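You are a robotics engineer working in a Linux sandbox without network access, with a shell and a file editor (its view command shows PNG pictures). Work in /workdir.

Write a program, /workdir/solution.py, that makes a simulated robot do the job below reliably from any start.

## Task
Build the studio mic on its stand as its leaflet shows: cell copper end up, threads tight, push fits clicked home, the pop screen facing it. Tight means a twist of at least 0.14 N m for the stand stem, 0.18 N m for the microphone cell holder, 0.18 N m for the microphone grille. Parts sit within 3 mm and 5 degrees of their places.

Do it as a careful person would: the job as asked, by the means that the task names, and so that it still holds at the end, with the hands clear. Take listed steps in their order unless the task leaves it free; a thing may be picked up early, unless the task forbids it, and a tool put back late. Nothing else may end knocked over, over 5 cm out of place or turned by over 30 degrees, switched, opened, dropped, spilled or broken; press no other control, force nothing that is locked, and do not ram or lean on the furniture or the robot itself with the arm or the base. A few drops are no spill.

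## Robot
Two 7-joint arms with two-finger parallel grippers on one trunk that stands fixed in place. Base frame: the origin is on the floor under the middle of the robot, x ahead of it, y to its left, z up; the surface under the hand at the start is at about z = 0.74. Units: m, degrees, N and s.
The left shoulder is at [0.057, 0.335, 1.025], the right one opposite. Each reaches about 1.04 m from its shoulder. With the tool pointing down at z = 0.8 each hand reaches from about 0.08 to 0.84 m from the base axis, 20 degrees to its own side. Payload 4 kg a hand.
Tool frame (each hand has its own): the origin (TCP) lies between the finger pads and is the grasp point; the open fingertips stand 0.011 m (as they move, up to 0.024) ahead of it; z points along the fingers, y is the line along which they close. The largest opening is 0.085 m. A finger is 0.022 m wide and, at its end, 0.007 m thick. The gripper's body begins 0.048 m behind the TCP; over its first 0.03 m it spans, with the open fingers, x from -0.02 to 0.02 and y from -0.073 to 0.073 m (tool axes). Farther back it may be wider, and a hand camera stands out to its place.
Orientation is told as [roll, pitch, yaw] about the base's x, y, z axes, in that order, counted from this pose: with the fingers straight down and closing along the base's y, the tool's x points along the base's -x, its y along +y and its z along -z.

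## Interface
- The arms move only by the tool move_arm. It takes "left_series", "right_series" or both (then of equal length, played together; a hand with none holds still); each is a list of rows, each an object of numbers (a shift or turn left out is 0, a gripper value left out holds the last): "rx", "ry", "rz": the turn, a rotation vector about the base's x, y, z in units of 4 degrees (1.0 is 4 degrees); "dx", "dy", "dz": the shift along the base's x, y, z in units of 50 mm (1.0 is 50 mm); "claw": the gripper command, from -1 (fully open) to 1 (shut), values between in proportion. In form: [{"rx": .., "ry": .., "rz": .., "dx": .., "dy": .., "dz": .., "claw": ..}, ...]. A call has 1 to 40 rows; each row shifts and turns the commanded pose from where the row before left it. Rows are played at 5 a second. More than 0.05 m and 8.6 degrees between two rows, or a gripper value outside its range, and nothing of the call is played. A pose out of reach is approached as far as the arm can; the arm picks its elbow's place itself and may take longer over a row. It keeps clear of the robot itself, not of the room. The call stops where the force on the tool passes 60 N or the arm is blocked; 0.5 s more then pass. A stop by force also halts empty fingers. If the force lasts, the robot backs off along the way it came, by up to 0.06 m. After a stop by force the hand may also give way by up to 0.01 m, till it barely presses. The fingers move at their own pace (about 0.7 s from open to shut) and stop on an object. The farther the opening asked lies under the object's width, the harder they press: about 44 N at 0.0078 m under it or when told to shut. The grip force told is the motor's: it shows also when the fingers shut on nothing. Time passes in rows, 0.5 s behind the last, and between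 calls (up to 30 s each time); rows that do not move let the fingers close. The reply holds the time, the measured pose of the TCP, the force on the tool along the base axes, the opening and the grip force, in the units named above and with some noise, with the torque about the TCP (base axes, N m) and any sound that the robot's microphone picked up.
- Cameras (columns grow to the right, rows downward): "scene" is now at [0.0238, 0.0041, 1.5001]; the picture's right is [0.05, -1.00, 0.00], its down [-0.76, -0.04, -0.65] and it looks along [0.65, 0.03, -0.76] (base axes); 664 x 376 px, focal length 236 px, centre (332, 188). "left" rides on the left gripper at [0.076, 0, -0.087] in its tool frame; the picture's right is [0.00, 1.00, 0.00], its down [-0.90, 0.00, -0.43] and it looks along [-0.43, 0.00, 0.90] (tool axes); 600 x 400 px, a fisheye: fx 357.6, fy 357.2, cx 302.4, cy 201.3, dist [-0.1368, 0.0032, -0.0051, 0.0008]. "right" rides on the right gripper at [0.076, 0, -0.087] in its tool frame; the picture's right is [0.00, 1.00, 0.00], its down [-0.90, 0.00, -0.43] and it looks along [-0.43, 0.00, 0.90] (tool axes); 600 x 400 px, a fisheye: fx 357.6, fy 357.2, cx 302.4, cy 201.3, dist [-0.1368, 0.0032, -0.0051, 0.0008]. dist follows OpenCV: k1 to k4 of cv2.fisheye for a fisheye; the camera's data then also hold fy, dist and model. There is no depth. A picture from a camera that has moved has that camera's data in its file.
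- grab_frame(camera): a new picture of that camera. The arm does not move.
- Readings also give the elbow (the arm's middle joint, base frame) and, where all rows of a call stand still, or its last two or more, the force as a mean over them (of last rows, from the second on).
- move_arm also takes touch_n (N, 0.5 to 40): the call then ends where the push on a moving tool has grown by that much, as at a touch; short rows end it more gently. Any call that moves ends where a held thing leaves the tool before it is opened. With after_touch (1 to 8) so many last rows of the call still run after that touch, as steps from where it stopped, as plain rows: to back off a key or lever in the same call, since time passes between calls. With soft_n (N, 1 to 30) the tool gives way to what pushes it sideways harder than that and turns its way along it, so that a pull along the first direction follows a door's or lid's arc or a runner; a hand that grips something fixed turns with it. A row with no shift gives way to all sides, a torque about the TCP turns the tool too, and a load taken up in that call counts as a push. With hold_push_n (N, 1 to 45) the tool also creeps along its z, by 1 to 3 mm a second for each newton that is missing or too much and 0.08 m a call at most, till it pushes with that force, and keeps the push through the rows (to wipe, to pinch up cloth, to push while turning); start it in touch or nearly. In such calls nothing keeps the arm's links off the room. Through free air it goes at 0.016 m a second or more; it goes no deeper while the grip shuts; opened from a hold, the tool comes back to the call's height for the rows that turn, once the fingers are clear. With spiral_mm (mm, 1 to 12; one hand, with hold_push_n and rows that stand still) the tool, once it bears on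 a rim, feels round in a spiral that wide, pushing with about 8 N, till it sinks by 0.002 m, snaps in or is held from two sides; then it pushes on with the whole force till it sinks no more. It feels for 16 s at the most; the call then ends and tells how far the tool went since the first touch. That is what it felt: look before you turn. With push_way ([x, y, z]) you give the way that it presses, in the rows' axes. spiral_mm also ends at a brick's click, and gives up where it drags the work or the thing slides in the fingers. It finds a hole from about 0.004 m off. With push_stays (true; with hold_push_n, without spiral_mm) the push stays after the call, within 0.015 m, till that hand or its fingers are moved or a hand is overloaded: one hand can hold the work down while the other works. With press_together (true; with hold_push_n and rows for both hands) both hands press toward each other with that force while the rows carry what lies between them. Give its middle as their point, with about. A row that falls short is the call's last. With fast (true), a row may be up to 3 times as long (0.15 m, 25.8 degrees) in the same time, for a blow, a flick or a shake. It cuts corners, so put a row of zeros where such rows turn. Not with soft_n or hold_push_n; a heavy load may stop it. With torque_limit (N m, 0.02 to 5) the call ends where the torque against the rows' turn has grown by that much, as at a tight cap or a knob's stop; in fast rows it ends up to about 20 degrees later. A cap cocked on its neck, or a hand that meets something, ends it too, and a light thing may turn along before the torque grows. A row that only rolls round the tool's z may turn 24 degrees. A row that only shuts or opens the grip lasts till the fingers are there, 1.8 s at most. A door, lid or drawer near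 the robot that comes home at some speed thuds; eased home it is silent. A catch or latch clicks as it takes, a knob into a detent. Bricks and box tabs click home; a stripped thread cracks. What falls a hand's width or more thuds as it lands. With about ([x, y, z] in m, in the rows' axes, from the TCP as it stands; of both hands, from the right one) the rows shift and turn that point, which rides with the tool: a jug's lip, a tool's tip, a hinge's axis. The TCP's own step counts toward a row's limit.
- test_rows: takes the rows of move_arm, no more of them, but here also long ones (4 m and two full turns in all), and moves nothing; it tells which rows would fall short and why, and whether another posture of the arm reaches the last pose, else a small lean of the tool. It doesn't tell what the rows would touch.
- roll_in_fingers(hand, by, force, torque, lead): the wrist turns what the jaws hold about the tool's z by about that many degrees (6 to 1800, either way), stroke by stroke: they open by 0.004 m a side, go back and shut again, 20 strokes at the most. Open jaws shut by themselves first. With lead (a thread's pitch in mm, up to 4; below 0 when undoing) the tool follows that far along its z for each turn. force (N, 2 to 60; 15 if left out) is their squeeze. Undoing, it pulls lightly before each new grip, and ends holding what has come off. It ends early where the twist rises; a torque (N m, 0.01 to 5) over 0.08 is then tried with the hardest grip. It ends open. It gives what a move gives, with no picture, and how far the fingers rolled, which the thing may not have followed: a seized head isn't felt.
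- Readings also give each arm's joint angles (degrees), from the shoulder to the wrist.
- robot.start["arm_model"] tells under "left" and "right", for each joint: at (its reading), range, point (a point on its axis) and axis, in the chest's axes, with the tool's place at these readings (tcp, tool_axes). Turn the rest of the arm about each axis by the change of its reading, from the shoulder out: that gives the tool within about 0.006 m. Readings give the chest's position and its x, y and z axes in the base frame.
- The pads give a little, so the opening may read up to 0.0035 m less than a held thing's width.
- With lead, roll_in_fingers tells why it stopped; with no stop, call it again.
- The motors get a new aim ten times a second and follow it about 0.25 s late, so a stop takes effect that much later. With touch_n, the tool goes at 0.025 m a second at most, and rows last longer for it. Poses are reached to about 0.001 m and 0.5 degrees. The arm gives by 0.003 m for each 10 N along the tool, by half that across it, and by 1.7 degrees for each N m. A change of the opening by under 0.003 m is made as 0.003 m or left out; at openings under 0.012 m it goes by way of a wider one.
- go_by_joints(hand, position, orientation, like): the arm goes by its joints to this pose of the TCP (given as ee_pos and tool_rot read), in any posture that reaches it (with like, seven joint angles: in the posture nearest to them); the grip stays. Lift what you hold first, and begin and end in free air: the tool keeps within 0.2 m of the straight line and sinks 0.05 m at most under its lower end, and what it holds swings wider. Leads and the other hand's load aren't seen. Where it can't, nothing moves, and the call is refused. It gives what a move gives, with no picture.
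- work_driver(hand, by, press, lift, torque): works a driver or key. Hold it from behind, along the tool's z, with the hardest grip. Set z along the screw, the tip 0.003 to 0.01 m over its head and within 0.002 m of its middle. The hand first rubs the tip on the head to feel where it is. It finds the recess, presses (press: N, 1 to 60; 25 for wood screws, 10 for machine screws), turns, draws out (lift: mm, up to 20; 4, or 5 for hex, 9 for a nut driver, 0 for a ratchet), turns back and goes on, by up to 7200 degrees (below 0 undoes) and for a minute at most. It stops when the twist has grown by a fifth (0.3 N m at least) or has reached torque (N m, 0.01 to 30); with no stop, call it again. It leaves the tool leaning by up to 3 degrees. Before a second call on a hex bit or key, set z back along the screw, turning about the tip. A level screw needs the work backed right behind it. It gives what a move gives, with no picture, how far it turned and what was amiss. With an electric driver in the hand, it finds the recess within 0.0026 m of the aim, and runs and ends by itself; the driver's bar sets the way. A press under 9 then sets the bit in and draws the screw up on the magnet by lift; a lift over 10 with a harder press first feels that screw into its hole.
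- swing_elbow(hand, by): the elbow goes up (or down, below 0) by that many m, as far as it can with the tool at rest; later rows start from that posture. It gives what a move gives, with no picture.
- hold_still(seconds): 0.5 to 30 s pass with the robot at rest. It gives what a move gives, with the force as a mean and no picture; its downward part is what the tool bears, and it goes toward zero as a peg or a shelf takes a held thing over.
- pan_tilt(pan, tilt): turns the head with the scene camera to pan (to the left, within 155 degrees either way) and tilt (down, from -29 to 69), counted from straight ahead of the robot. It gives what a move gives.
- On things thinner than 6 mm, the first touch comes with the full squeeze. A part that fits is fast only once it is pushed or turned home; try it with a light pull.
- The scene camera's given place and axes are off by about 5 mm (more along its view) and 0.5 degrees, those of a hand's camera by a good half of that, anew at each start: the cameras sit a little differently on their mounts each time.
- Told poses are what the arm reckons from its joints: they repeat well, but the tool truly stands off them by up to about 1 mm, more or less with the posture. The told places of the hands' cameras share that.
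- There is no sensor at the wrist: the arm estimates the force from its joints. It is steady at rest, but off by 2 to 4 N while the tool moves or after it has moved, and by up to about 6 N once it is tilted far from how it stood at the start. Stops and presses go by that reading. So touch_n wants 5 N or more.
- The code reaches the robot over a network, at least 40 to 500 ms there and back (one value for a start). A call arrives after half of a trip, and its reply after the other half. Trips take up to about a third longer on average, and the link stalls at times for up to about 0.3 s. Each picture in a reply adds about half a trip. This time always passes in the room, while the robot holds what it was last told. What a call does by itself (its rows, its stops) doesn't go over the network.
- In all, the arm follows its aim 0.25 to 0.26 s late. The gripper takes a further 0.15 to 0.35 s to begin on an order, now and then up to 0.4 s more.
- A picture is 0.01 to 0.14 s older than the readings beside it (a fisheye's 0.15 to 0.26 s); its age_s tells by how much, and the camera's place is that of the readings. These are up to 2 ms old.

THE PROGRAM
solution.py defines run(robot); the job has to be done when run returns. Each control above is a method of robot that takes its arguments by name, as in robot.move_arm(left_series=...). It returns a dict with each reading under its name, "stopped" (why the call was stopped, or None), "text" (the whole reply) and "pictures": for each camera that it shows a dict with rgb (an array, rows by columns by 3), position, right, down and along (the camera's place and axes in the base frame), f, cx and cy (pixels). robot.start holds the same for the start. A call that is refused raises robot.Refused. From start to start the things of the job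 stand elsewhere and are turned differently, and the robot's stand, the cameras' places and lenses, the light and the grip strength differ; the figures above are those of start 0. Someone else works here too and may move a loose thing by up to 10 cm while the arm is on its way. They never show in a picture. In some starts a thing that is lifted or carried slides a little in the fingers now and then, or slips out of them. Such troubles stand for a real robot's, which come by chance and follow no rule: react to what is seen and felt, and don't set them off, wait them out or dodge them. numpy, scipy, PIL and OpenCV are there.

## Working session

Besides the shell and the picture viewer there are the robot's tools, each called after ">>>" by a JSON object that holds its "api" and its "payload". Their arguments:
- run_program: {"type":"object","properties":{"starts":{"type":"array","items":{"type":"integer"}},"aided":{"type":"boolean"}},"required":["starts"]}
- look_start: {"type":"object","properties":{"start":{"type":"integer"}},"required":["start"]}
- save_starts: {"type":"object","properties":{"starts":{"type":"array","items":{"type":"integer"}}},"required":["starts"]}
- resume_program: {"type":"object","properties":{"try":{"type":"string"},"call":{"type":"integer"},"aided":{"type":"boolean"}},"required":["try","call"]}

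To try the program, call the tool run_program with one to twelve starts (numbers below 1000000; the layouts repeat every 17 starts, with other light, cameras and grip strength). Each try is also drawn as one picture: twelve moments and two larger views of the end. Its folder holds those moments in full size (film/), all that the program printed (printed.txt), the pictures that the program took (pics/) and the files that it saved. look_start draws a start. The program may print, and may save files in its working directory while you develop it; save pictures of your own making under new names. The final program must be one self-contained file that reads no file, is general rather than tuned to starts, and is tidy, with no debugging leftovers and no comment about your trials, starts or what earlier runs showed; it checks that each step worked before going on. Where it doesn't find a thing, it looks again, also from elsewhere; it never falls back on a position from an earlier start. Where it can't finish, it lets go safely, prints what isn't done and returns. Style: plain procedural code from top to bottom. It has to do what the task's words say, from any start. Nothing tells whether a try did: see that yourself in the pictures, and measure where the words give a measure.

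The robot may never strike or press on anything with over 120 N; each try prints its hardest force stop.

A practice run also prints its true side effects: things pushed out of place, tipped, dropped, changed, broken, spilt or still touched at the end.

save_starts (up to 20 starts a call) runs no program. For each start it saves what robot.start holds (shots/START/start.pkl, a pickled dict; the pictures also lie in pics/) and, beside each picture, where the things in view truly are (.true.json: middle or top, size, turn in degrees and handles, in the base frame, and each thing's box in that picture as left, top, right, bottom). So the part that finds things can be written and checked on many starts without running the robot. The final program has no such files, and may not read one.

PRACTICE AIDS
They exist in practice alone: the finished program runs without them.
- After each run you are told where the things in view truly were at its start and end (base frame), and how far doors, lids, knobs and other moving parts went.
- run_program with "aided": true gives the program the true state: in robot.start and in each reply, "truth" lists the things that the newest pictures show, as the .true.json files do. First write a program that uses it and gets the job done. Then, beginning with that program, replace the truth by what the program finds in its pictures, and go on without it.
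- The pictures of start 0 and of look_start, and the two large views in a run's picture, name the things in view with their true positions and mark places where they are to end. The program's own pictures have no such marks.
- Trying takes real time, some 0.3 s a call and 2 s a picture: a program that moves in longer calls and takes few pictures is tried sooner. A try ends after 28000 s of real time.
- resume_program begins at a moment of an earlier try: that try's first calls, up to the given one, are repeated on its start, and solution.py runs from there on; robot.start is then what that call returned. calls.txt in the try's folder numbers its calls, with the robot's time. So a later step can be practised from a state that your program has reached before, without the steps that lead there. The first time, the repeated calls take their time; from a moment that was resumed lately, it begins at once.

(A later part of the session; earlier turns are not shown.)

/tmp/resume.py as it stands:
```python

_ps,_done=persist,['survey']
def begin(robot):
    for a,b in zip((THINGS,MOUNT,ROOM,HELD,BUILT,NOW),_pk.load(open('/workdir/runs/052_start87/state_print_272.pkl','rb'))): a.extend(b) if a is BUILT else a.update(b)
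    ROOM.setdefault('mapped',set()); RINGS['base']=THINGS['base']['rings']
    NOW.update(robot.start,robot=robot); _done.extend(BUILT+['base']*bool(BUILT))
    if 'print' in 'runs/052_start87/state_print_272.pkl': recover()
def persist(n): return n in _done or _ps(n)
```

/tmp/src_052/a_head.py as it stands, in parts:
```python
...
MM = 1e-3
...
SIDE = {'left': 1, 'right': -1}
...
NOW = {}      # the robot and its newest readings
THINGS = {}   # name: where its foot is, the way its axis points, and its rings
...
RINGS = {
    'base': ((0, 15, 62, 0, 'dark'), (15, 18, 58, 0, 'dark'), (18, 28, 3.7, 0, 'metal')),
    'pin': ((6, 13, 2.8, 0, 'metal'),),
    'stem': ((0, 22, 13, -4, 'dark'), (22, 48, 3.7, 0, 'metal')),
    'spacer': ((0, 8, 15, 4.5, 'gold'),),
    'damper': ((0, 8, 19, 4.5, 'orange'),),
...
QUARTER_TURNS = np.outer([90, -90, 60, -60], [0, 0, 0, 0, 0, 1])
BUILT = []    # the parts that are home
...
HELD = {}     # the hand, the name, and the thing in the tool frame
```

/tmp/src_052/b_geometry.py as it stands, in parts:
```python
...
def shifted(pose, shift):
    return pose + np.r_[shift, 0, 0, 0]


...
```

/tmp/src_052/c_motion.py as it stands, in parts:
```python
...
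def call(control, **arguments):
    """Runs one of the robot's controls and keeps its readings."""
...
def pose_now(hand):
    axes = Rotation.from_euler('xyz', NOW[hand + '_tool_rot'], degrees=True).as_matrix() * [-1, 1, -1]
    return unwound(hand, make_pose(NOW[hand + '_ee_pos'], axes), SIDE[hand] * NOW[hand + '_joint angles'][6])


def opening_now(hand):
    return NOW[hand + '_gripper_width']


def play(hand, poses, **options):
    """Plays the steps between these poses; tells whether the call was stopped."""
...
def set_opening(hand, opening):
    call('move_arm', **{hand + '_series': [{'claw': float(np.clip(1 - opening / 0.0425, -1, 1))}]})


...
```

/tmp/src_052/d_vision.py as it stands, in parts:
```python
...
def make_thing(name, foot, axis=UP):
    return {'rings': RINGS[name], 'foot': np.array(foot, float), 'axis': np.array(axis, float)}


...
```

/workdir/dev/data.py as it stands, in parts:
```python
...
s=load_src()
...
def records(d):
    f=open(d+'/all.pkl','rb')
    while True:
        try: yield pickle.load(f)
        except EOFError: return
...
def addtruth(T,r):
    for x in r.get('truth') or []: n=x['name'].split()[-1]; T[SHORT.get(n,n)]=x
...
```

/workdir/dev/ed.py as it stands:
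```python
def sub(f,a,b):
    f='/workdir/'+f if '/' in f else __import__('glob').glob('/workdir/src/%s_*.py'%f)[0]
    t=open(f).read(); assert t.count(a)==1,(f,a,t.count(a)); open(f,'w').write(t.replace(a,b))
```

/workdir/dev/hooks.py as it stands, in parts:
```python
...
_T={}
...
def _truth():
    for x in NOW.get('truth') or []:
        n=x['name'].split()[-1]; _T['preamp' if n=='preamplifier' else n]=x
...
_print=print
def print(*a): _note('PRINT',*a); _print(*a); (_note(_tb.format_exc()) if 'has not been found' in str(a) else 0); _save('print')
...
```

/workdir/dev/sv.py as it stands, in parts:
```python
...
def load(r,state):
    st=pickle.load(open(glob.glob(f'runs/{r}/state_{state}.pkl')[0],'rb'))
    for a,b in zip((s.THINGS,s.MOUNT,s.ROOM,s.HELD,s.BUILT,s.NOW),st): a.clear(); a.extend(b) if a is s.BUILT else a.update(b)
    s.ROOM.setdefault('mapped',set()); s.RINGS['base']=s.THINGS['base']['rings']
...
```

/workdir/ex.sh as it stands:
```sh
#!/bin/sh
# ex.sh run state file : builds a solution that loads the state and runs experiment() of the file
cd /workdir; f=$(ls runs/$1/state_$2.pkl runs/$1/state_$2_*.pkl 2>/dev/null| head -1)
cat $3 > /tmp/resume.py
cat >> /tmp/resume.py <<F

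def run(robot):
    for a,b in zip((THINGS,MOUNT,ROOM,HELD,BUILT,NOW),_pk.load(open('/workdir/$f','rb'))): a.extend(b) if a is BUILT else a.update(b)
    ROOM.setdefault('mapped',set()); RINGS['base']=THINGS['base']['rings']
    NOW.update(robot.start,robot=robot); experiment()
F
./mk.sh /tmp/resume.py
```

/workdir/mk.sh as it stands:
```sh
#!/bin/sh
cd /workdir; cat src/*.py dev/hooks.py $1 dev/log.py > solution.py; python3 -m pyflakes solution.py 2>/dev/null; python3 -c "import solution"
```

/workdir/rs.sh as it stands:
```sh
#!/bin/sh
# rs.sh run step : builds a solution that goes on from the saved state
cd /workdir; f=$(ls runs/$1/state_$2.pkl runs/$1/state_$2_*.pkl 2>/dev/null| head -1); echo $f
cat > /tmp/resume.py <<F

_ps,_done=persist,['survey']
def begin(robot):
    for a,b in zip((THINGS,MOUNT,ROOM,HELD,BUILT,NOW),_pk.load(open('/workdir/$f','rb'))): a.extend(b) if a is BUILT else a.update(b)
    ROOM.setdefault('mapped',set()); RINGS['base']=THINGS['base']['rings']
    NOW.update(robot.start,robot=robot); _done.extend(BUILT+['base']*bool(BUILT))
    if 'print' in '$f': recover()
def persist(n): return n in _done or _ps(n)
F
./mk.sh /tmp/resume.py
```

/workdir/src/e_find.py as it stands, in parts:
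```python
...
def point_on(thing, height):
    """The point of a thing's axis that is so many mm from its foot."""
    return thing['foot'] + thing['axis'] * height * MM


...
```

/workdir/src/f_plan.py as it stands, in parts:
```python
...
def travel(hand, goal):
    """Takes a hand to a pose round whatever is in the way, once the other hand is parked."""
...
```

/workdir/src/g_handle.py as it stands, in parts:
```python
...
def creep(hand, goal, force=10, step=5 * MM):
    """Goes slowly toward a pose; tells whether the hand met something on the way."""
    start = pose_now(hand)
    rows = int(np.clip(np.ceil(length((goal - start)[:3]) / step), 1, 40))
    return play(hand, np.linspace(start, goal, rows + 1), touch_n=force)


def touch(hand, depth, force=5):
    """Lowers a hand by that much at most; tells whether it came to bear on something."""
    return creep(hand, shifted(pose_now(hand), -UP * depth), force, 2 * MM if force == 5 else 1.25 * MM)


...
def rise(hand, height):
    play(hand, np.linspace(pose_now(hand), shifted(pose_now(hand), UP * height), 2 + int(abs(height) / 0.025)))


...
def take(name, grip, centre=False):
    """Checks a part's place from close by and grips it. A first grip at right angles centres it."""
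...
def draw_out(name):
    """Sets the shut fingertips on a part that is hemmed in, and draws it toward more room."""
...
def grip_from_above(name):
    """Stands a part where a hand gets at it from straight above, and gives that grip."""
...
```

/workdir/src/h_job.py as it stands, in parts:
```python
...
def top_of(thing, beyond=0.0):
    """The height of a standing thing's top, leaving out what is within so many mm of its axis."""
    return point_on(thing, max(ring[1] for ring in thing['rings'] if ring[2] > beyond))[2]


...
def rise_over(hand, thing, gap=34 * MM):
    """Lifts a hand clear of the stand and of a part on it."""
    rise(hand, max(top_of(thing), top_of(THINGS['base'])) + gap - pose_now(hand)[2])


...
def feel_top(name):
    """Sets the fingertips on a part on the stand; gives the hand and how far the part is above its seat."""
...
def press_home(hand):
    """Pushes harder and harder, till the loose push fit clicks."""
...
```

```bash
cd /workdir && grep -E '^(2079|208[0-8]|215[2-9]|216[0-2]) ' runs/052_start99/log.txt | sed 's/ q\[[^]]*\] ey[-0-9.]*//; s/hand=right by=1800 force=20 torque=0.28 lead=1.25//' | cut -c1-220; awk '$1>2088 && $1<2155' runs/052_start99/log.txt | grep heard | cut -c1-200; python3 - <<'E'
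import sys; sys.path.insert(0,'dev')
from data import *
T={}
for n,name,kw,r,p in records('runs/052_start99'):
    addtruth(T,r)
    if n in (2081,2082,2083,2084,2085,2086,2088,2100,2154,2155,2156,2157,2170): print(n,[(k,T[k]['centre'][2],T[k]['yaw'],T[k]['tilt']) for k in ('base','holder','sleeve','preamp','ring','grille')])
    if n in (2083,2086): print(r['text'][-420:])
E
```

```text
2079 3444.5 move_arm right=1 p[0.5976,0.0228,0.9696] r[-0.2,-0.1,-146.4] F[2.8,0.3,1.7] Mz0.06 w0.0415 | 
2080 3449.1 move_arm right=23 touch_n=5 p[0.598,0.0229,0.9359] r[-0.2,-0.1,-146.4] F[2.4,-0.6,1.3] Mz0.0 w0.0415 | stopped in row 20 (right hand): the force on the tool changed by as much as was asked
2081 3451.4 move_arm right=10 touch_n=7 p[0.5981,0.0229,0.933] r[-0.1,-0.1,-146.4] F[2.3,-1.2,2.6] Mz0.01 w0.0415 | stopped in row 8 (right hand): the force on the tool changed by as much as was asked
2082 3516.2 roll_in_fingers  p[0.5972,0.023,0.9336] r[-0.8,0.1,43.3] F[1.1,-0.4,1.8] Mz-0.07 w0.0625 | fingers rolled: 890.0 / strokes: 6
2083 3578.4 roll_in_fingers  p[0.5966,0.0229,0.9331] r[-0.5,0.1,43.4] F[0.4,-0.8,2.8] Mz0.05 w0.0612 | fingers rolled: 720.0 / strokes: 5
2084 3639.8 roll_in_fingers  p[0.5971,0.0231,0.9344] r[-0.4,-0.3,42.8] F[1.0,0.3,1.8] Mz0.02 w0.0612 | fingers rolled: 720.0 / strokes: 5
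2085 3700.9 roll_in_fingers  p[0.5968,0.0218,0.9341] r[-0.2,-0.4,42.3] F[0.9,0.8,2.1] Mz0.17 w0.0612 | fingers rolled: 720.0 / strokes: 5
2086 3744.4 roll_in_fingers  p[0.5977,0.0223,0.9336] r[-0.7,0.2,157.9] F[2.2,-0.1,1.5] Mz-0.06 w0.0413 | heard: pop / fingers rolled: 424.0 / strokes: 4 / stopped: it has come off its thread and is still held
2087 3745.6 move_arm right=1 p[0.5977,0.0223,0.9336] r[-0.7,0.2,157.9] F[2.6,-0.1,1.5] Mz-0.05 w0.0565 | heard: snap
2088 3746.7 move_arm right=2 p[0.5976,0.0221,0.9808] r[-0.7,0.2,157.9] F[1.4,-0.1,1.6] Mz-0.04 w0.0565 | 
2152 3834.3 move_arm right=1 p[0.6003,0.0232,0.9331] r[0.0,0.4,-149.7] F[2.1,-0.1,2.1] Mz-0.01 w0.0605 | 
2153 3836.0 move_arm right=1 p[0.6,0.0237,0.9343] r[0.0,0.4,-149.7] F[2.2,-0.2,2.3] Mz0.01 w0.042 | 
2154 3837.5 move_arm right=3 touch_n=5 p[0.6,0.0237,0.9343] r[0.0,0.4,-149.7] F[2.4,-0.2,2.6] Mz0.02 w0.042 | stopped in row 3 (right hand): the force on the tool changed by as much as was asked
2155 3903.1 roll_in_fingers  p[0.5974,0.0226,0.9324] r[0.0,-0.1,40.1] F[0.9,-0.3,3.3] Mz0.09 w0.0615 | fingers rolled: 890.0 / strokes: 6
2156 3933.1 roll_in_fingers  p[0.5979,0.0225,0.9324] r[0.1,-0.2,88.7] F[1.0,-0.8,2.4] Mz0.06 w0.0625 | fingers rolled: 164.0 / strokes: 3 / stopped: the twist at the wrist rose to the torque asked for
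2157 3945.6 roll_in_fingers  p[0.5979,0.0225,0.9326] r[0.2,-0.3,76.8] F[1.6,0.3,1.8] Mz0.06 w0.0612 | fingers rolled: 8.0 / strokes: 2 / stopped: the twist at the wrist rose to the torque asked for
2158 3946.9 move_arm right=1 p[0.5979,0.0225,0.9326] r[0.2,-0.3,76.8] F[1.6,0.3,1.8] Mz0.06 w0.0565 | 
2159 3947.9 move_arm right=2 p[0.598,0.0226,0.9787] r[0.2,-0.2,76.8] F[1.4,0.7,1.5] Mz0.04 w0.0565 | 
2160 3949.4 move_arm right=1 p[0.598,0.0227,0.9787] r[0.2,-0.3,76.8] F[1.4,0.5,2.2] Mz0.04 w0.0127 | 
2161 3952.0 move_arm right=11 touch_n=5 p[0.598,0.0224,0.9662] r[0.2,-0.2,76.8] F[0.5,-0.8,3.6] Mz0.06 w0.0127 | stopped in row 10 (right hand): the force on the tool changed by as much as was asked
2162 3953.4 move_arm right=5 touch_n=5 p[0.598,0.0225,0.9662] r[0.2,-0.2,76.8] F[1.3,-0.8,3.4] Mz0.03 w0.0127 | stopped in row 4 (right hand): the force on the tool changed by as much as was asked
2081 [('base', 0.755, -90.0, 0), ('holder', 0.826, -126.0, 0), ('sleeve', 0.847, 25.0, 0), ('preamp', 0.893, -51.0, 0), ('ring', 0.895, 136.0, 180), ('grille', 0.922, 63.0, 0)]
2082 [('base', 0.755, -90.0, 0), ('holder', 0.826, -126.0, 0), ('sleeve', 0.847, 25.0, 0), ('preamp', 0.893, -51.0, 0), ('ring', 0.895, 136.0, 180), ('grille', 0.922, -104.0, 0)]
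2083 [('base', 0.755, -90.0, 0), ('holder', 0.826, -126.0, 0), ('sleeve', 0.847, 25.0, 0), ('preamp', 0.893, -51.0, 0), ('ring', 0.895, 136.0, 180), ('grille', 0.922, -103.0, 0)]
t_wrist_force: [0.4, -0.8, 2.8]
right_mean force: [0.62, -0.69, 2.77]
right_moment: [0.22, -0.01, 0.05]
right_gripper_width: 0.0612
right_grip_force: 0.1
right_joint angles: [42.9, 52.9, 27.2, 46.6, -20.9, 84.1, -160.1]
right_elbow: [0.311, -0.105, 1.277]
chest position: [-0.0001, 0.0, 1.0249]
chest axes: [[1.0, 0.0, 0.0], [0.0, 1.0, 0.0], [0.0, 0.0, 1.0]]
head pan, tilt: [-3.6, 56.8]
fingers rolled: 720.0
strokes: 5
2084 [('base', 0.755, -90.0, 0), ('holder', 0.826, -126.0, 0), ('sleeve', 0.847, 25.0, 0), ('preamp', 0.893, -51.0, 0), ('ring', 0.894, 135.0, 180), ('grille', 0.922, -103.0, 0)]
2085 [('base', 0.755, -90.0, 0), ('holder', 0.826, -126.0, 0), ('sleeve', 0.847, 25.0, 0), ('preamp', 0.893, -51.0, 0), ('ring', 0.894, 135.0, 179), ('grille', 0.922, -104.0, 1)]
2086 [('base', 0.755, -90.0, 0), ('holder', 0.826, -126.0, 0), ('sleeve', 0.847, 25.0, 0), ('preamp', 0.894, -66.0, 1), ('ring', 0.893, 120.0, 179), ('grille', 0.921, -168.0, 1)]
1.5]
right_moment: [-0.06, 0.57, -0.06]
right_gripper_width: 0.0413
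right_grip_force: 36.5
right_joint angles: [34.6, 51.1, 4.4, 47.2, -3.6, 81.1, -53.5]
right_elbow: [0.333, -0.148, 1.2891]
chest position: [-0.0001, 0.0, 1.0249]
chest axes: [[1.0, 0.0, 0.0], [0.0, 1.0, 0.0], [0.0, 0.0, 1.0]]
head pan, tilt: [-3.6, 56.8]
heard: pop
fingers rolled: 424.0
strokes: 4
stopped: it has come off its thread and is still held
2088 [('base', 0.755, -90.0, 0), ('holder', 0.826, -126.0, 0), ('sleeve', 0.847, 25.0, 0), ('preamp', 0.893, -66.0, 0), ('ring', 0.893, 120.0, 180), ('grille', 0.921, -168.0, 0)]
2100 [('base', 0.755, -90.0, 0), ('holder', 0.826, -126.0, 0), ('sleeve', 0.847, 25.0, 0), ('preamp', 0.893, -66.0, 0), ('ring', 0.893, 120.0, 180), ('grille', 0.921, -168.0, 0)]
2154 [('base', 0.755, -90.0, 0), ('holder', 0.826, -126.0, 0), ('sleeve', 0.847, 25.0, 0), ('preamp', 0.893, -66.0, 0), ('ring', 0.893, 120.0, 180), ('grille', 0.921, -168.0, 0)]
2155 [('base', 0.755, -90.0, 0), ('holder', 0.826, -126.0, 0), ('sleeve', 0.847, 24.0, 0), ('preamp', 0.893, -67.0, 0), ('ring', 0.891, 116.0, 180), ('grille', 0.918, 22.0, 0)]
2156 [('base', 0.755, -90.0, 0), ('holder', 0.826, -127.0, 0), ('sleeve', 0.847, 10.0, 0), ('preamp', 0.893, -95.0, 0), ('ring', 0.89, 89.0, 180), ('grille', 0.918, -168.0, 0)]
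2157 [('base', 0.755, -90.0, 0), ('holder', 0.826, -128.0, 0), ('sleeve', 0.847, 6.0, 0), ('preamp', 0.893, -105.0, 0), ('ring', 0.89, 78.0, 180), ('grille', 0.918, 179.0, 0)]
2170 [('base', 0.755, -90.0, 0), ('holder', 0.826, -128.0, 0), ('sleeve', 0.847, 6.0, 0), ('preamp', 0.893, -105.0, 0), ('ring', 0.89, 78.0, 180), ('grille', 0.918, 179.0, 0)]
```

```bash
cd /workdir && awk '$1>=1690 && $1<=1729' runs/052_start99/notes.txt | cut -d' ' -f1,3-; awk '$1>=1703 && $1<=1729' runs/052_start99/log.txt | sed 's/ q\[[^]]*\] ey[-0-9.]*//; s/: the force on the tool.*//' | cut -d' ' -f1,4- | cut -c1-150; for r in runs/04[34]_*; do grep -E ' top ' $r/notes.txt | awk '{printf "%s %s ", substr($4,1,3), $5}'; echo; done
```

```text
1695  hold ring True 0.55 [-0.3,1.1,23.5] [-1.0,-0.9,-0.1] tilt180.0
1695  confirm base True 0.80 [-0.4,-1.3,-0.0] tilt0.0 yaw-90
1695 lineup ring relerr [0.6,-0.4] crown-whole [-0.1,-0.0]
1700 in ring [0.4,0.3,163.1]
1705 top ring 14.8 
1710 top ring 5.9 
1720 top ring 4.7 
1728 top ring 0.8 
1729 STEP liner
1729 take liner right [0.0, -0.0, 10.0] c1.7
1703 left=1 p[0.6024,0.0198,0.9612] r[0.3,-0.2,149.9] F[-2.0,-1.8,1.1] Mz-0.02 w0.0375 | 
1704 left=26 touch_n=5 p[0.6028,0.0196,0.9335] r[0.3,-0.2,149.9] F[-1.4,-2.3,3.1] Mz0.25 w0.0375 | stopped in row 17 (left hand)
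1705 left=12 touch_n=5 p[0.6029,0.0196,0.9334] r[0.3,-0.2,149.9] F[-1.3,-2.4,3.2] Mz0.17 w0.0375 | stopped in row 4 (left hand)
1706 left=24 touch_n=25 p[0.6025,0.0181,0.9251] r[0.5,0.2,149.9] F[-3.2,-2.9,3.6] Mz0.16 w0.0348 | stopped in row 24 (left hand)
1707 left=2 p[0.6029,0.0201,0.9598] r[0.5,0.0,150.0] F[-3.5,-1.6,2.3] Mz-0.08 w0.0375 | 
1708 left=1 p[0.6029,0.02,0.9596] r[0.5,0.0,150.0] F[-3.6,-1.7,2.2] Mz-0.08 w0.0375 | 
1709 left=25 touch_n=5 p[0.603,0.019,0.9245] r[0.5,0.0,150.0] F[-1.8,-1.7,3.6] Mz0.1 w0.0375 | stopped in row 21 (left hand)
1710 left=8 touch_n=5 p[0.6029,0.0188,0.9245] r[0.5,0.0,150.0] F[-1.8,-1.9,3.1] Mz0.13 w0.0375 | stopped in row 4 (left hand)
1711 left=17 touch_n=30 p[0.6024,0.0178,0.9236] r[0.3,0.6,149.9] F[-7.7,-0.3,27.5] Mz0.19 w0.036 | 
1712 left=2 p[0.6023,0.0196,0.9408] r[0.2,0.1,149.9] F[-1.3,-1.8,0.7] Mz0.12 w0.0372 | stopped in row 2 (left hand): the held thing left the tool
1713 left=6 p[0.6022,0.0191,0.9412] r[0.4,0.0,-165.1] F[-2.3,-2.4,1.1] Mz0.16 w0.0372 | 
1714 left=6 p[0.6025,0.0197,0.9405] r[-0.1,-0.4,-120.1] F[-0.1,-1.7,4.3] Mz0.08 w0.0372 | 
1715 left=6 p[0.6016,0.02,0.9504] r[0.1,0.0,-165.1] F[-1.8,-1.9,2.0] Mz-0.15 w0.0372 | 
1716 left=6 p[0.6016,0.0186,0.961] r[-0.1,0.1,150.3] F[-1.7,-1.3,1.3] Mz0.06 w0.0372 | 
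1717 left=1 p[0.6015,0.0187,0.961] r[0.2,-0.3,150.5] F[-2.3,-1.0,1.3] Mz0.23 w0.0372 | 
1718 left=1 p[0.6016,0.0185,0.9612] r[0.2,-0.3,150.5] F[-2.3,-1.1,1.5] Mz0.24 w0.0372 | 
1719 left=26 touch_n=5 p[0.6019,0.0182,0.9234] r[0.2,-0.3,150.5] F[-2.3,-1.7,2.1] Mz0.21 w0.0372 | stopped in row 22 (left hand)
1720 left=7 touch_n=5 p[0.6019,0.0181,0.9233] r[0.1,-0.3,150.5] F[-2.6,-2.2,2.5] Mz0.13 w0.0372 | stopped in row 3 (left hand)
1721 left=16 touch_n=35 p[0.602,0.0173,0.9187] r[-0.6,0.3,150.2] F[-7.0,-2.1,22.4] Mz0.11 w0.0385 | 
1722 left=2 p[0.6015,0.0189,0.9462] r[0.1,-0.2,150.2] F[-2.1,-0.6,2.3] Mz0.22 w0.0367 | stopped in row 2 (left hand): the held thing left the tool
1723 left=1 p[0.6013,0.0188,0.9607] r[0.1,-0.3,150.2] F[-2.0,-1.1,2.4] Mz0.03 w0.0367 | 
1724 left=1 p[0.6016,0.0183,0.9618] r[-0.1,0.3,150.3] F[-1.7,-1.5,3.4] Mz0.0 w0.0367 | 
1725 left=1 p[0.6016,0.0185,0.9602] r[-0.1,0.2,150.3] F[-1.5,-1.3,3.4] Mz0.03 w0.0367 | 
1726 left=1 p[0.6016,0.0185,0.9604] r[-0.1,0.2,150.3] F[-1.4,-1.3,3.2] Mz0.03 w0.0367 | 
1727 left=26 touch_n=5 p[0.6022,0.0187,0.9193] r[-0.2,0.1,150.3] F[0.1,-1.2,1.8] Mz0.18 w0.0375 | stopped in row 26 (left hand)
1728 left=5 touch_n=5 p[0.6022,0.0187,0.9194] r[-0.2,0.1,150.3] F[0.2,-1.0,1.1] Mz0.2 w0.0375 | stopped in row 4 (left hand)
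1729 left=3 p[0.6015,0.019,0.9721] r[-0.1,0.2,150.2] F[1.7,-2.5,1.3] Mz0.16 w0.0367 | 
ste -1.4 spa -1.1 dam -0.7 hol -0.6 cel -0.4 sle 0.2 sle -1.3 pre -0.2 pre -1.1 cap -0.6 cap -1.9 rin 14.0 rin -1.5 lin -2.2 gri -0.4 
ste -1.4 spa -0.8 dam -1.1 hol -1.1 cel -0.3 sle -0.5 sle -1.4 pre -0.5 pre -1.8 cap -0.7 cap -1.8 rin 14.7 rin -1.7 lin -2.8 gri -0.9 
ste -1.0 spa -0.9 dam -0.8 hol -0.9 cel 0.0 sle 0.0 sle -1.2 pre -0.4 pre -1.6 cap -0.4 cap -1.4 rin 15.2 rin -1.2 rin -1.2 lin -1.0 gri -0.5 
ste -2.0 spa -0.3 dam -0.4 hol -1.5 cel 0.6 sle -0.7 sle -2.0 pre 0.1 pre -0.5 cap 0.2 cap -1.1 rin 15.8 rin -0.7 rin -0.7 lin -3.7 gri -1.1 
ste -1.3 spa -1.0 dam -0.9 hol -1.0 cel -0.2 sle -0.3 sle -1.6 pre -0.5 pre -1.6 cap -0.5 cap -1.9 rin 14.0 rin -1.2 lin -1.4 gri -0.7 
ste -1.6 spa -0.9 dam -0.6 hol -1.2 cel -0.2 sle -0.5 sle -1.5 pre -0.6 pre -1.5 cap -0.5 cap -1.5 rin 14.7 rin -1.6 rin -1.4 lin -4.2 gri -0.9 
ste -2.6 spa -2.0 dam -0.8 hol -0.8 cel -1.4 sle 0.1 sle -1.1 pre -0.2 pre -1.4 cap -1.9 cap -2.8 rin 13.6 rin -2.8 rin -2.6 lin -4.1 gri -2.0 
ste -1.1 spa -0.2 dam -0.3 hol -0.8 cel 0.5 sle 0.6 sle -0.7 pre -0.2 pre -1.3 cap 0.3 cap -1.1 rin 14.5 rin -1.4 rin -1.3 lin -1.9 gri 0.3 
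ste -1.3 spa -1.2 dam -1.2 hol -1.1 cel -0.2 sle -0.2 sle -1.4 pre -0.6 pre -1.6 cap -0.7 cap -1.7 rin 14.7 rin -1.6 lin -2.3 gri -0.7 
ste -1.2 spa -1.0 dam -1.0 hol -0.9 cel 0.2 sle -0.2 sle -1.2 pre -0.4 pre -1.3 cap -0.3 cap -1.5 rin 14.7 rin -1.3 lin -1.6 gri -0.4 
```

```bash
cd /workdir && grep -h ' in grille' runs/04[34]_*/notes.txt | cut -d' ' -f5 | tr '\n' ' '; cat > /tmp/x.py <<'E'
def say(tag):
    h='left'; call('grab_frame',camera=h); _truth(); t=_T['ring']
    _print(tag,np.round(pose_now(h)[:3]*1e3,1),'w%.1f'%(opening_now(h)*1e3),NOW[h+'_wrist_force'],'ring',t['foot_top_z'],t['tilt'],_T['base']['centre'][:2])
def experiment():
    h='left'; say('start')
    rise(h,.004); set_opening(h,.056); rise(h,-.0125); set_opening(h,0); say('gripped')
    for f in (14,20,25,30,35,40):
        touch(h,.03,f); say(f)
    set_opening(h,.056); rise(h,.04); say('end')
E
./ex.sh 052_start99 liner /tmp/x.py; cat > /tmp/d5.py <<'E'
import sys; sys.path.insert(0,'dev')
from sv import *
G=(s.THINGS,s.MOUNT,s.ROOM,s.HELD,s.NOW)
for a,b in zip(G,pickle.load(open('/tmp/st_052_start87_272.pkl','rb'))): a.clear(); a.update(b)
oe=s.easiest
def e(o,w,held=None,suits=None):
    if len(o)>1: print(sys._getframe(1).f_locals['way'],o[0]['pose'],oe(o,w))
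    return oe(o,w,held,suits)
s.easiest=e
s.set_opening=lambda *a:print('GO',sys._getframe(1).f_locals['best']) or sys.exit()
s.draw_out('spacer')
E
python3 /tmp/d5.py
```

```text
[-0.2,-0.5,157.6] [0.0,-0.2,157.1] [-0.2,0.0,157.2] [0.1,-0.1,157.3] [-0.1,0.3,157.4] [-0.2,-0.1,157.4] [0.4,0.0,157.1] [0.0,-0.1,157.3] [-0.1,-0.0,157.3] [0.1,-0.1,157.6] [-0.01 -0.02  0.  ] [0.57 0.   0.79 0.   0.   0.  ] {'hand': 'left', 'pose': array([ 0.57,  0.  ,  0.79,  0.  ,  0.  , 30.  ]), 'opening': 0, 'cost': np.float64(1.3584828871196803), 'above': array([ 0.57,  0.  ,  0.87,  0.  ,  0.  , 30.  ])}
GO {'hand': 'left', 'pose': array([ 0.57,  0.  ,  0.79,  0.  ,  0.  , 30.  ]), 'opening': 0, 'cost': np.float64(1.3584828871196803), 'above': array([ 0.57,  0.  ,  0.87,  0.  ,  0.  , 30.  ])}
```

>>> {"api": "resume_program", "payload": {"try": "052_start99", "call": 1705, "aided": true}}

```text
start 99: the program ran to its end; ended at 2891 s after 21 calls; force stops 0; side effects: none; picture: runs/054_start99/film.png
truly, at the start (base frame, m): microphone stand base middle [0.637, 0.02, 0.755], turned -90.0 degrees; brass spacer middle [0.682, -0.079, 0.744], turned -43.0 degrees; orange rubber damper middle [0.526, -0.092, 0.744], turned -84.0 degrees; copper-topped cell middle [0.753, -0.028, 0.765], turned 56.0 degrees; red trim ring middle [0.733, 0.208, 0.744], turned -174.0 degrees; yellow foam liner middle [0.567, -0.289, 0.754], turned 7.0 degrees; stand stem middle [0.684, -0.159, 0.753], turned 170.0 degrees; microphone cell holder middle [0.337, 0.087, 0.761], turned 1.0 degrees; blue microphone sleeve middle [0.564, -0.183, 0.761], turned 147.0 degrees; microphone preamplifier middle [0.466, 0.104, 0.759], turned -88.0 degrees; microphone capsule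 middle [0.522, 0.065, 0.751], turned -3.0 degrees; microphone grille middle [0.718, -0.259, 0.763], turned 84.0 degrees; pop screen middle [0.628, 0.213, 0.855], turned -120.0 degrees; peg board middle [0.616, 0.191, 0.754], turned -120.0 degrees; brass thumb nut middle [0.595, -0.463, 0.895], turned -90.0 degrees
truly, at the end (base frame, m): microphone stand base middle [0.602, 0.02, 0.755], turned -90.0 degrees; red trim ring middle [0.602, 0.02, 0.9], turned 139.0 degrees; yellow foam liner middle [0.567, -0.289, 0.754], turned 7.0 degrees; stand stem middle [0.602, 0.02, 0.782], turned 163.0 degrees; microphone cell holder middle [0.602, 0.02, 0.826], turned -126.0 degrees; blue microphone sleeve middle [0.602, 0.02, 0.847], turned 26.0 degrees; microphone preamplifier middle [0.602, 0.02, 0.893], turned -48.0 degrees; microphone capsule middle [0.602, 0.02, 0.916], turned 17.0 degrees; microphone grille middle [0.718, -0.259, 0.763], turned 84.0 degrees; pop screen middle [0.628, 0.213, 0.855], turned -120.0 degrees; peg board middle [0.616, 0.191, 0.754], turned -120.0 degrees; microphone leaflet middle [0.876, 0.02, 0.873], turned -90.0 degrees; brass thumb nut middle [0.595, -0.463, 0.895], turned -90.0 degrees; valve guard middle [0.595, -0.56, 0.881], turned -90.0 degrees; valve middle [0.595, -0.51, 0.828], turned -90.0 degrees; valve middle [0.595, -0.56, 0.828], turned -90.0 degrees
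start [602.9  19.6 933.5] w37.5 [-1.3, -2.4, 3.2] ring [0.903, 0.911] 180 [0.602, 0.02]
gripped [602.2  20.  925.1] w42.8 [-0.5, -2.0, 1.0] ring [0.903, 0.911] 180 [0.602, 0.02]
14 [602.4  19.9 924.6] w42.8 [-0.9, -1.9, 1.5] ring [0.902, 0.912] 178 [0.602, 0.02]
20 [602.8  19.6 919.1] w42.5 [-1.4, -1.6, 2.0] ring [0.89, 0.913] 164 [0.602, 0.02]
25 [602.9  19.5 918.6] w42.5 [-1.4, -1.4, 2.7] ring [0.89, 0.912] 165 [0.602, 0.02]
30 [603.5  19.  914.9] w42.0 [-1.4, -1.2, 3.1] ring [0.891, 0.911] 166 [0.602, 0.02]
35 [604.5  18.1 906.9] w42.0 [-6.2, 1.5, 30.7] ring [0.891, 0.91] 167 [0.602, 0.02]
40 [607.1  16.8 879.7] w41.5 [-1.9, -0.9, 32.6] ring [0.891, 0.908] 169 [0.602, 0.02]
end [602.4  19.4 893.9] w56.5 [-3.2, -1.5, 1.9] ring [0.891, 0.908] 169 [0.602, 0.02]
```

```bash
cd /workdir && grep -E 'touch_n' runs/053_start87/log.txt | sed 's/ q\[[^]]*\] ey[-0-9.]*//; s/: the force on the tool.*//' | cut -d' ' -f1,4- | cut -c1-150 | head; cat > /tmp/x.py <<'E'
def say(tag):
    h='left'; call('grab_frame',camera=h); _truth(); t=_T['ring']
    _print(tag,np.round(pose_now(h)[:3]*1e3,1),'w%.1f'%(opening_now(h)*1e3),NOW[h+'_wrist_force'],'ring',t['foot_top_z'],t['tilt'],t['yaw'],_T['preamp']['yaw'])
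def experiment():
    h='left'
    touch(h,.03,25); say(25)
    for k,a in enumerate((30,-30,30)):
        p=pose_now(h); play(h,np.linspace(p,p+[0,0,0,0,0,a],16),hold_push_n=20); say('twist')
    rise(h,.04); say('end')
E
./ex.sh 052_start99 liner /tmp/x.py
```

```text
98 left=15 touch_n=10 p[0.5678,0.0005,0.7983] r[0.3,-0.2,-150.0] F[0.3,0.5,0.7] Mz-0.1 w0.0 | 
99 left=7 touch_n=5 p[0.5676,0.0007,0.7893] r[0.3,-0.2,-150.0] F[1.6,0.5,0.9] Mz-0.12 w0.0 | stopped in row 7 (left hand)
100 left=5 touch_n=15 p[0.5607,-0.0233,0.7889] r[0.3,-0.2,-150.0] F[0.7,1.1,0.7] Mz-0.03 w0.0 | 
153 left=15 touch_n=10 p[0.5693,0.0024,0.7968] r[0.3,0.0,-149.8] F[-0.5,0.7,1.6] Mz-0.06 w0.0 | 
154 left=7 touch_n=5 p[0.569,0.0025,0.7893] r[0.2,0.0,-149.8] F[-0.1,0.5,2.2] Mz-0.09 w0.0 | stopped in row 7 (left hand)
155 left=5 touch_n=15 p[0.5515,-0.0161,0.7894] r[0.3,0.0,-149.8] F[0.5,0.1,0.5] Mz0.1 w0.0 | 
214 right=15 touch_n=10 p[0.5679,0.001,0.7972] r[-0.2,0.3,-149.8] F[-1.2,-0.2,2.9] Mz-0.04 w0.0 | 
215 right=7 touch_n=5 p[0.568,0.0008,0.7898] r[-0.2,0.3,-149.8] F[-1.5,0.6,3.0] Mz-0.01 w0.0 | stopped in row 7 (right hand)
216 right=5 touch_n=15 p[0.5676,-0.0241,0.7899] r[-0.3,0.3,-149.8] F[-0.3,1.0,1.3] Mz-0.06 w0.0 | 
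```

>>> {"api": "resume_program", "payload": {"try": "052_start99", "call": 1705, "aided": true}}

```text
start 99: the program ran to its end; ended at 2872 s after 10 calls; force stops 0; side effects: none; picture: runs/055_start99/film.png
truly, at the start (base frame, m): microphone stand base middle [0.637, 0.02, 0.755], turned -90.0 degrees; brass spacer middle [0.682, -0.079, 0.744], turned -43.0 degrees; orange rubber damper middle [0.526, -0.092, 0.744], turned -84.0 degrees; copper-topped cell middle [0.753, -0.028, 0.765], turned 56.0 degrees; red trim ring middle [0.733, 0.208, 0.744], turned -174.0 degrees; yellow foam liner middle [0.567, -0.289, 0.754], turned 7.0 degrees; stand stem middle [0.684, -0.159, 0.753], turned 170.0 degrees; microphone cell holder middle [0.337, 0.087, 0.761], turned 1.0 degrees; blue microphone sleeve middle [0.564, -0.183, 0.761], turned 147.0 degrees; microphone preamplifier middle [0.466, 0.104, 0.759], turned -88.0 degrees; microphone capsule middle [0.522, 0.065, 0.751], turned -3.0 degrees; microphone grille middle [0.718, -0.259, 0.763], turned 84.0 degrees; pop screen middle [0.628, 0.213, 0.855], turned -120.0 degrees; peg board middle [0.616, 0.191, 0.754], turned -120.0 degrees; brass thumb nut middle [0.595, -0.463, 0.895], turned -90.0 degrees
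truly, at the end (base frame, m): microphone stand base middle [0.602, 0.02, 0.755], turned -90.0 degrees; red trim ring middle [0.602, 0.02, 0.89], turned 153.0 degrees; yellow foam liner middle [0.567, -0.289, 0.754], turned 7.0 degrees; stand stem middle [0.602, 0.02, 0.782], turned 163.0 degrees; microphone cell holder middle [0.602, 0.02, 0.826], turned -127.0 degrees; blue microphone sleeve middle [0.602, 0.02, 0.847], turned 26.0 degrees; microphone preamplifier middle [0.602, 0.02, 0.893], turned -45.0 degrees; microphone capsule middle [0.602, 0.02, 0.916], turned 20.0 degrees; microphone grille middle [0.718, -0.259, 0.763], turned 84.0 degrees; pop screen middle [0.628, 0.213, 0.855], turned -120.0 degrees; peg board middle [0.616, 0.191, 0.754], turned -120.0 degrees; microphone leaflet middle [0.876, 0.02, 0.873], turned -90.0 degrees; brass thumb nut middle [0.595, -0.463, 0.895], turned -90.0 degrees; valve guard middle [0.595, -0.56, 0.881], turned -90.0 degrees; valve middle [0.595, -0.51, 0.828], turned -90.0 degrees; valve middle [0.595, -0.56, 0.828], turned -90.0 degrees
25 [602.5  18.  925.3] w34.8 [-3.2, -2.9, 3.6] ring [0.892, 0.904] 176 135.0 -51.0
twist [603.1  18.8 917.4] w35.2 [-3.8, -3.3, 18.3] ring [0.886, 0.895] 179 164.0 -35.0
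twist [602.6  18.4 917.3] w34.8 [-6.1, -2.5, 18.9] ring [0.886, 0.895] 180 137.0 -60.0
twist [604.5  20.  917. ] w37.2 [-0.8, -1.4, 2.9] ring [0.886, 0.895] 180 153.0 -45.0
end [604.9  19.2 957.9] w37.2 [-1.3, -2.1, 2.0] ring [0.886, 0.894] 180 153.0 -45.0
```

```bash
cd /workdir && for r in runs/04[34]_* runs/052_start99; do grep -E 'roll_in' $r/log.txt | sed 's/.*rolled: \([0-9]*\).*/\1/' | tr '\n' ' '; echo -n '| '; done; PYTHONPATH=dev python3 - <<'E'
from ed import sub
sub('g',"        creep(hand, shifted(pose_now(hand), way), 15)\n","        rub(hand, np.r_[way, 0, 0, 0], 6)\n")
sub('g','''def ease_off(hand):''','''def rub(hand, change, force):
    """Shifts and turns a hand while it keeps pushing on what it bears on."""
    play(hand, np.linspace(pose_now(hand), pose_now(hand) + change, 16), hold_push_n=force)


def ease_off(hand):''')
sub('h','''    """Lifts a hand clear of the stand and of a part on it."""
    rise(hand, max(top_of(thing), top_of(THINGS['base'])) + gap - pose_now(hand)[2])
''','''    """Lifts a hand clear of the stand and of a part on it; the arm stops once where the fingers come free."""
    height = max(top_of(thing), top_of(THINGS['base'])) + gap
    for _ in range(2):
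        if abs(height - pose_now(hand)[2]) > 3 * MM:
            rise(hand, height - pose_now(hand)[2])
''')
sub('h','''    for force in (25, 30, 35):
        if NOW['loose']:
            press_home(hand)
        elif proud > 2.5 * MM:
            touch(hand, proud + 0.015, 7 if name == 'liner' else force)
        else:
            break
        rise_over(hand, THINGS[name])
        if force > 25:
            roll = SIDE[hand] * NOW[hand + '_joint angles'][6]
            travel(hand, pose_now(hand) + np.sign(roll) * QUARTER_TURNS[0])
        hand, proud = feel_top(name)
    rise_over(hand, THINGS[name], 45 * MM)
    if proud > 2.5 * MM or NOW['loose']:''','''    for _ in range(3):
        if NOW['loose']:
            press_home(hand)
        elif proud < 1.5 * MM:
            break
        elif name == 'liner':
            touch(hand, proud + 0.015, 7)
        else:
            # A tight part cocks under a straight push, and goes on when it is turned as well.
            touch(hand, proud + 0.015, 25)
            rub(hand, np.r_[0, 0, 0, 0, 0, -30], 20)
        rise_over(hand, THINGS[name])
        hand, proud = feel_top(name)
    rise_over(hand, THINGS[name], 45 * MM)
    if proud > 1.5 * MM or NOW['loose']:''')
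sub('h','''        take(name, grip_from_above(name))
        touch(HELD['hand'], 4 * MM)
''','''        take(name, grip_from_above(name))
        touch(HELD['hand'], 0.02, 20)
        ease_off(HELD['hand'])
''')
E
cat > /tmp/x.py <<'E'
def experiment():
    BUILT.remove('ring'); RINGS['base']=THINGS['base']['rings']=[r for r in RINGS['base'] if r[4]!='red']
    THINGS['ring']=make_thing('ring',point_on(THINGS['base'],163)); rise_over('left',THINGS['ring'])
    for n in ('ring','liner','grille','screen'):
        _print(n,persist(n)); BUILT.append(n); _truth(); _print(_T['ring']['foot_top_z'])
E
./ex.sh 052_start99 liner /tmp/x.py
```

```text
900 502 2 900 552 2 890 199 8 | 900 502 1 900 553 2 890 199 8 | 910 502 2 900 543 2 890 199 16 | 900 541 2 900 541 2 890 207 2 | 900 500 1 900 553 2 41 900 269 16 | 900 502 1 900 552 1 900 297 12 | 900 500 2 900 553 1 91 800 262 2 | 900 502 0 900 553 1 890 227 2 | 900 502 2 900 553 2 890 207 2 | 910 502 1 910 501 2 900 197 16 | 920 492 1 920 492 2 890 720 720 720 424 890 164 8 | 
```

>>> {"api": "resume_program", "payload": {"try": "052_start99", "call": 1705, "aided": true}}

```text
start 99: the program ran to its end; ended at 3138 s after 105 calls; force stops 0; side effects: none; picture: runs/056_start99/film.png
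truly, at the start (base frame, m): microphone stand base middle [0.637, 0.02, 0.755], turned -90.0 degrees; brass spacer middle [0.682, -0.079, 0.744], turned -43.0 degrees; orange rubber damper middle [0.526, -0.092, 0.744], turned -84.0 degrees; copper-topped cell middle [0.753, -0.028, 0.765], turned 56.0 degrees; red trim ring middle [0.733, 0.208, 0.744], turned -174.0 degrees; yellow foam liner middle [0.567, -0.289, 0.754], turned 7.0 degrees; stand stem middle [0.684, -0.159, 0.753], turned 170.0 degrees; microphone cell holder middle [0.337, 0.087, 0.761], turned 1.0 degrees; blue microphone sleeve middle [0.564, -0.183, 0.761], turned 147.0 degrees; microphone preamplifier middle [0.466, 0.104, 0.759], turned -88.0 degrees; microphone capsule middle [0.522, 0.065, 0.751], turned -3.0 degrees; microphone grille middle [0.718, -0.259, 0.763], turned 84.0 degrees; pop screen middle [0.628, 0.213, 0.855], turned -120.0 degrees; peg board middle [0.616, 0.191, 0.754], turned -120.0 degrees; brass thumb nut middle [0.595, -0.463, 0.895], turned -90.0 degrees
truly, at the end (base frame, m): microphone stand base middle [0.602, 0.02, 0.755], turned -91.0 degrees; red trim ring middle [0.602, 0.019, 0.89], turned 11.0 degrees; stand stem middle [0.602, 0.02, 0.782], turned 161.0 degrees; microphone cell holder middle [0.602, 0.02, 0.826], turned -131.0 degrees; blue microphone sleeve middle [0.602, 0.02, 0.847], turned 0.0 degrees; microphone preamplifier middle [0.602, 0.019, 0.893], turned -163.0 degrees; microphone grille middle [0.602, 0.019, 0.918], turned -55.0 degrees; pop screen middle [0.556, 0.02, 0.861], turned 88.0 degrees; peg board middle [0.617, 0.19, 0.754], turned -121.0 degrees; brass thumb nut middle [0.595, -0.463, 0.895], turned -90.0 degrees;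 valve guard middle [0.595, -0.56, 0.881], turned -90.0 degrees; microphone leaflet middle [0.876, 0.02, 0.873], turned -90.0 degrees; valve middle [0.595, -0.51, 0.828], turned -90.0 degrees; valve middle [0.595, -0.56, 0.828], turned -90.0 degrees; brass thumb nut middle [0.595, -0.657, 0.895], turned -90.0 degrees; valve middle [0.595, -0.61, 0.828], turned -90.0 degrees
truly, parts that move: valve amplifier volume knob turns from -135 (shut) to 135 (open) degrees: 0 at the start, 0 to 0 on the way, 0 at the end
ring True
[0.886, 0.895]
liner True
[0.886, 0.895]
grille True
[0.886, 0.894]
screen True
[0.886, 0.894]
```

```bash
cd /workdir; ./rs.sh 052_start87 print_272; echo "
_p2=persist
def persist(n):
    return n in ('survey','base','stem','spacer') and _p2(n)" >> solution.py
```

```text
runs/052_start87/state_print_272.pkl
```

>>> {"api": "resume_program", "payload": {"try": "052_start87", "call": 272, "aided": true}}

```text
start 87: the program ran to its end; ended at 974 s after 275 calls; force stops 0; side effects: none; picture: runs/057_start87/film.png
truly, at the start (base frame, m): microphone stand base middle [0.624, 0.016, 0.755], turned -90.0 degrees; brass spacer middle [0.461, -0.047, 0.744], turned -5.0 degrees; orange rubber damper middle [0.511, 0.143, 0.744], turned -3.0 degrees; copper-topped cell middle [0.432, 0.187, 0.765], turned -107.0 degrees; red trim ring middle [0.623, 0.149, 0.744], turned 6.0 degrees; yellow foam liner middle [0.624, -0.13, 0.754], turned 5.0 degrees; stand stem middle [0.413, -0.232, 0.753], turned -98.0 degrees; microphone cell holder middle [0.522, 0.007, 0.761], turned -90.0 degrees; blue microphone sleeve middle [0.532, -0.225, 0.761], turned -164.0 degrees; microphone preamplifier middle [0.606,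 0.274, 0.759], turned 96.0 degrees; microphone capsule middle [0.675, -0.118, 0.751], turned -68.0 degrees; microphone grille middle [0.654, -0.228, 0.763], turned 65.0 degrees; pop screen middle [0.702, 0.251, 0.855], turned -84.0 degrees; brass thumb nut middle [0.595, -0.463, 0.895], turned -90.0 degrees; peg board middle [0.705, 0.226, 0.754], turned -84.0 degrees
truly, at the end (base frame, m): microphone stand base middle [0.602, 0.017, 0.755], turned -89.0 degrees; brass spacer middle [0.567, -0.001, 0.762], turned 14.0 degrees; orange rubber damper middle [0.511, 0.143, 0.744], turned -3.0 degrees; copper-topped cell middle [0.432, 0.187, 0.765], turned -107.0 degrees; red trim ring middle [0.623, 0.149, 0.744], turned 6.0 degrees; yellow foam liner middle [0.624, -0.13, 0.754], turned 5.0 degrees; stand stem middle [0.602, 0.017, 0.782], turned 69.0 degrees; microphone cell holder middle [0.397, -0.127, 0.77], turned 7.0 degrees; blue microphone sleeve middle [0.532, -0.225, 0.761], turned -164.0 degrees; microphone preamplifier middle [0.606, 0.274, 0.759], turned 96.0 degrees; microphone capsule middle [0.675, -0.118, 0.751], turned -68.0 degrees; microphone grille middle [0.654, -0.228, 0.763], turned 65.0 degrees; pop screen middle [0.702, 0.251, 0.855], turned -84.0 degrees; brass thumb nut middle [0.595, -0.463, 0.895], turned -90.0 degrees; valve guard middle [0.595, -0.56, 0.881], turned -90.0 degrees; valve middle [0.595, -0.51, 0.828], turned -90.0 degrees
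spacer: no hand gets round the spacer
spacer: no hand gets round the spacer
spacer: no hand gets round the spacer
spacer: no hand gets round the spacer
not fitted: spacer, damper, holder, cell, sleeve, preamp, capsule, ring, liner, grille, screen
```

```bash
cd /workdir && grep -B1 -E 'hold_push' runs/057_start87/log.txt | sed 's/ q\[[^]]*\] ey[-0-9.]*//; s/: the force on the tool.*//' | cut -d' ' -f1,4- | cut -c1-170 | head -8; python3 - <<'E'
import sys; sys.path.insert(0,'dev')
from sv import *
G=(s.THINGS,s.MOUNT,s.ROOM,s.HELD,s.NOW)
for a,b in zip(G,pickle.load(open('/tmp/st_052_start87_272.pkl','rb'))): a.clear(); a.update(b)
print(s.NOW['pin']['foot']*1e3,s.THINGS['spacer']['foot']*1e3)
T={}
for n,name,kw,r,p in records('runs/057_start87'):
    addtruth(T,r)
    if 'hold_push_n' in kw or kw.get('touch_n')==5: print(n,T['spacer']['centre'],T['spacer']['yaw'],T['base']['centre'])
E
```

```text
99 left=7 touch_n=5 p[0.5681,0.0023,0.7893] r[0.2,-0.1,-150.0] F[1.2,1.1,0.9] Mz-0.05 w0.0 | stopped in row 7 (left hand)
100 left=15 hold_push_n=6 p[0.5628,-0.0236,0.7893] r[0.4,0.3,-150.0] F[2.3,1.4,5.6] Mz0.03 w0.0 | 
--
160 right=7 touch_n=5 p[0.5691,0.0015,0.7899] r[0.1,0.3,-134.9] F[-0.5,-2.2,5.7] Mz0.03 w0.0 | stopped in row 6 (right hand)
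161 right=15 hold_push_n=6 p[0.5514,-0.0156,0.7899] r[0.1,0.6,-134.8] F[1.3,2.7,5.9] Mz0.03 w0.0 | 
--
221 left=7 touch_n=5 p[0.5674,0.0004,0.789] r[0.0,0.1,44.8] F[1.2,-1.4,1.3] Mz-0.02 w0.0 | stopped in row 7 (left hand)
222 left=15 hold_push_n=6 p[0.5887,-0.0115,0.7859] r[0.0,0.2,44.7] F[0.2,-1.0,1.9] Mz-0.1 w0.0 | 
[556.6   17.02 757.99] [568.25   1.06 758.  ]
99 [0.567, 0.0, 0.762] 15.0 [0.602, 0.017, 0.755]
100 [0.567, -0.002, 0.767] 14.0 [0.602, 0.017, 0.755]
160 [0.567, 0.0, 0.762] 15.0 [0.602, 0.017, 0.755]
161 [0.567, 0.0, 0.762] 15.0 [0.602, 0.017, 0.755]
221 [0.567, 0.0, 0.762] 15.0 [0.602, 0.017, 0.755]
222 [0.567, -0.001, 0.762] 14.0 [0.602, 0.017, 0.755]
```

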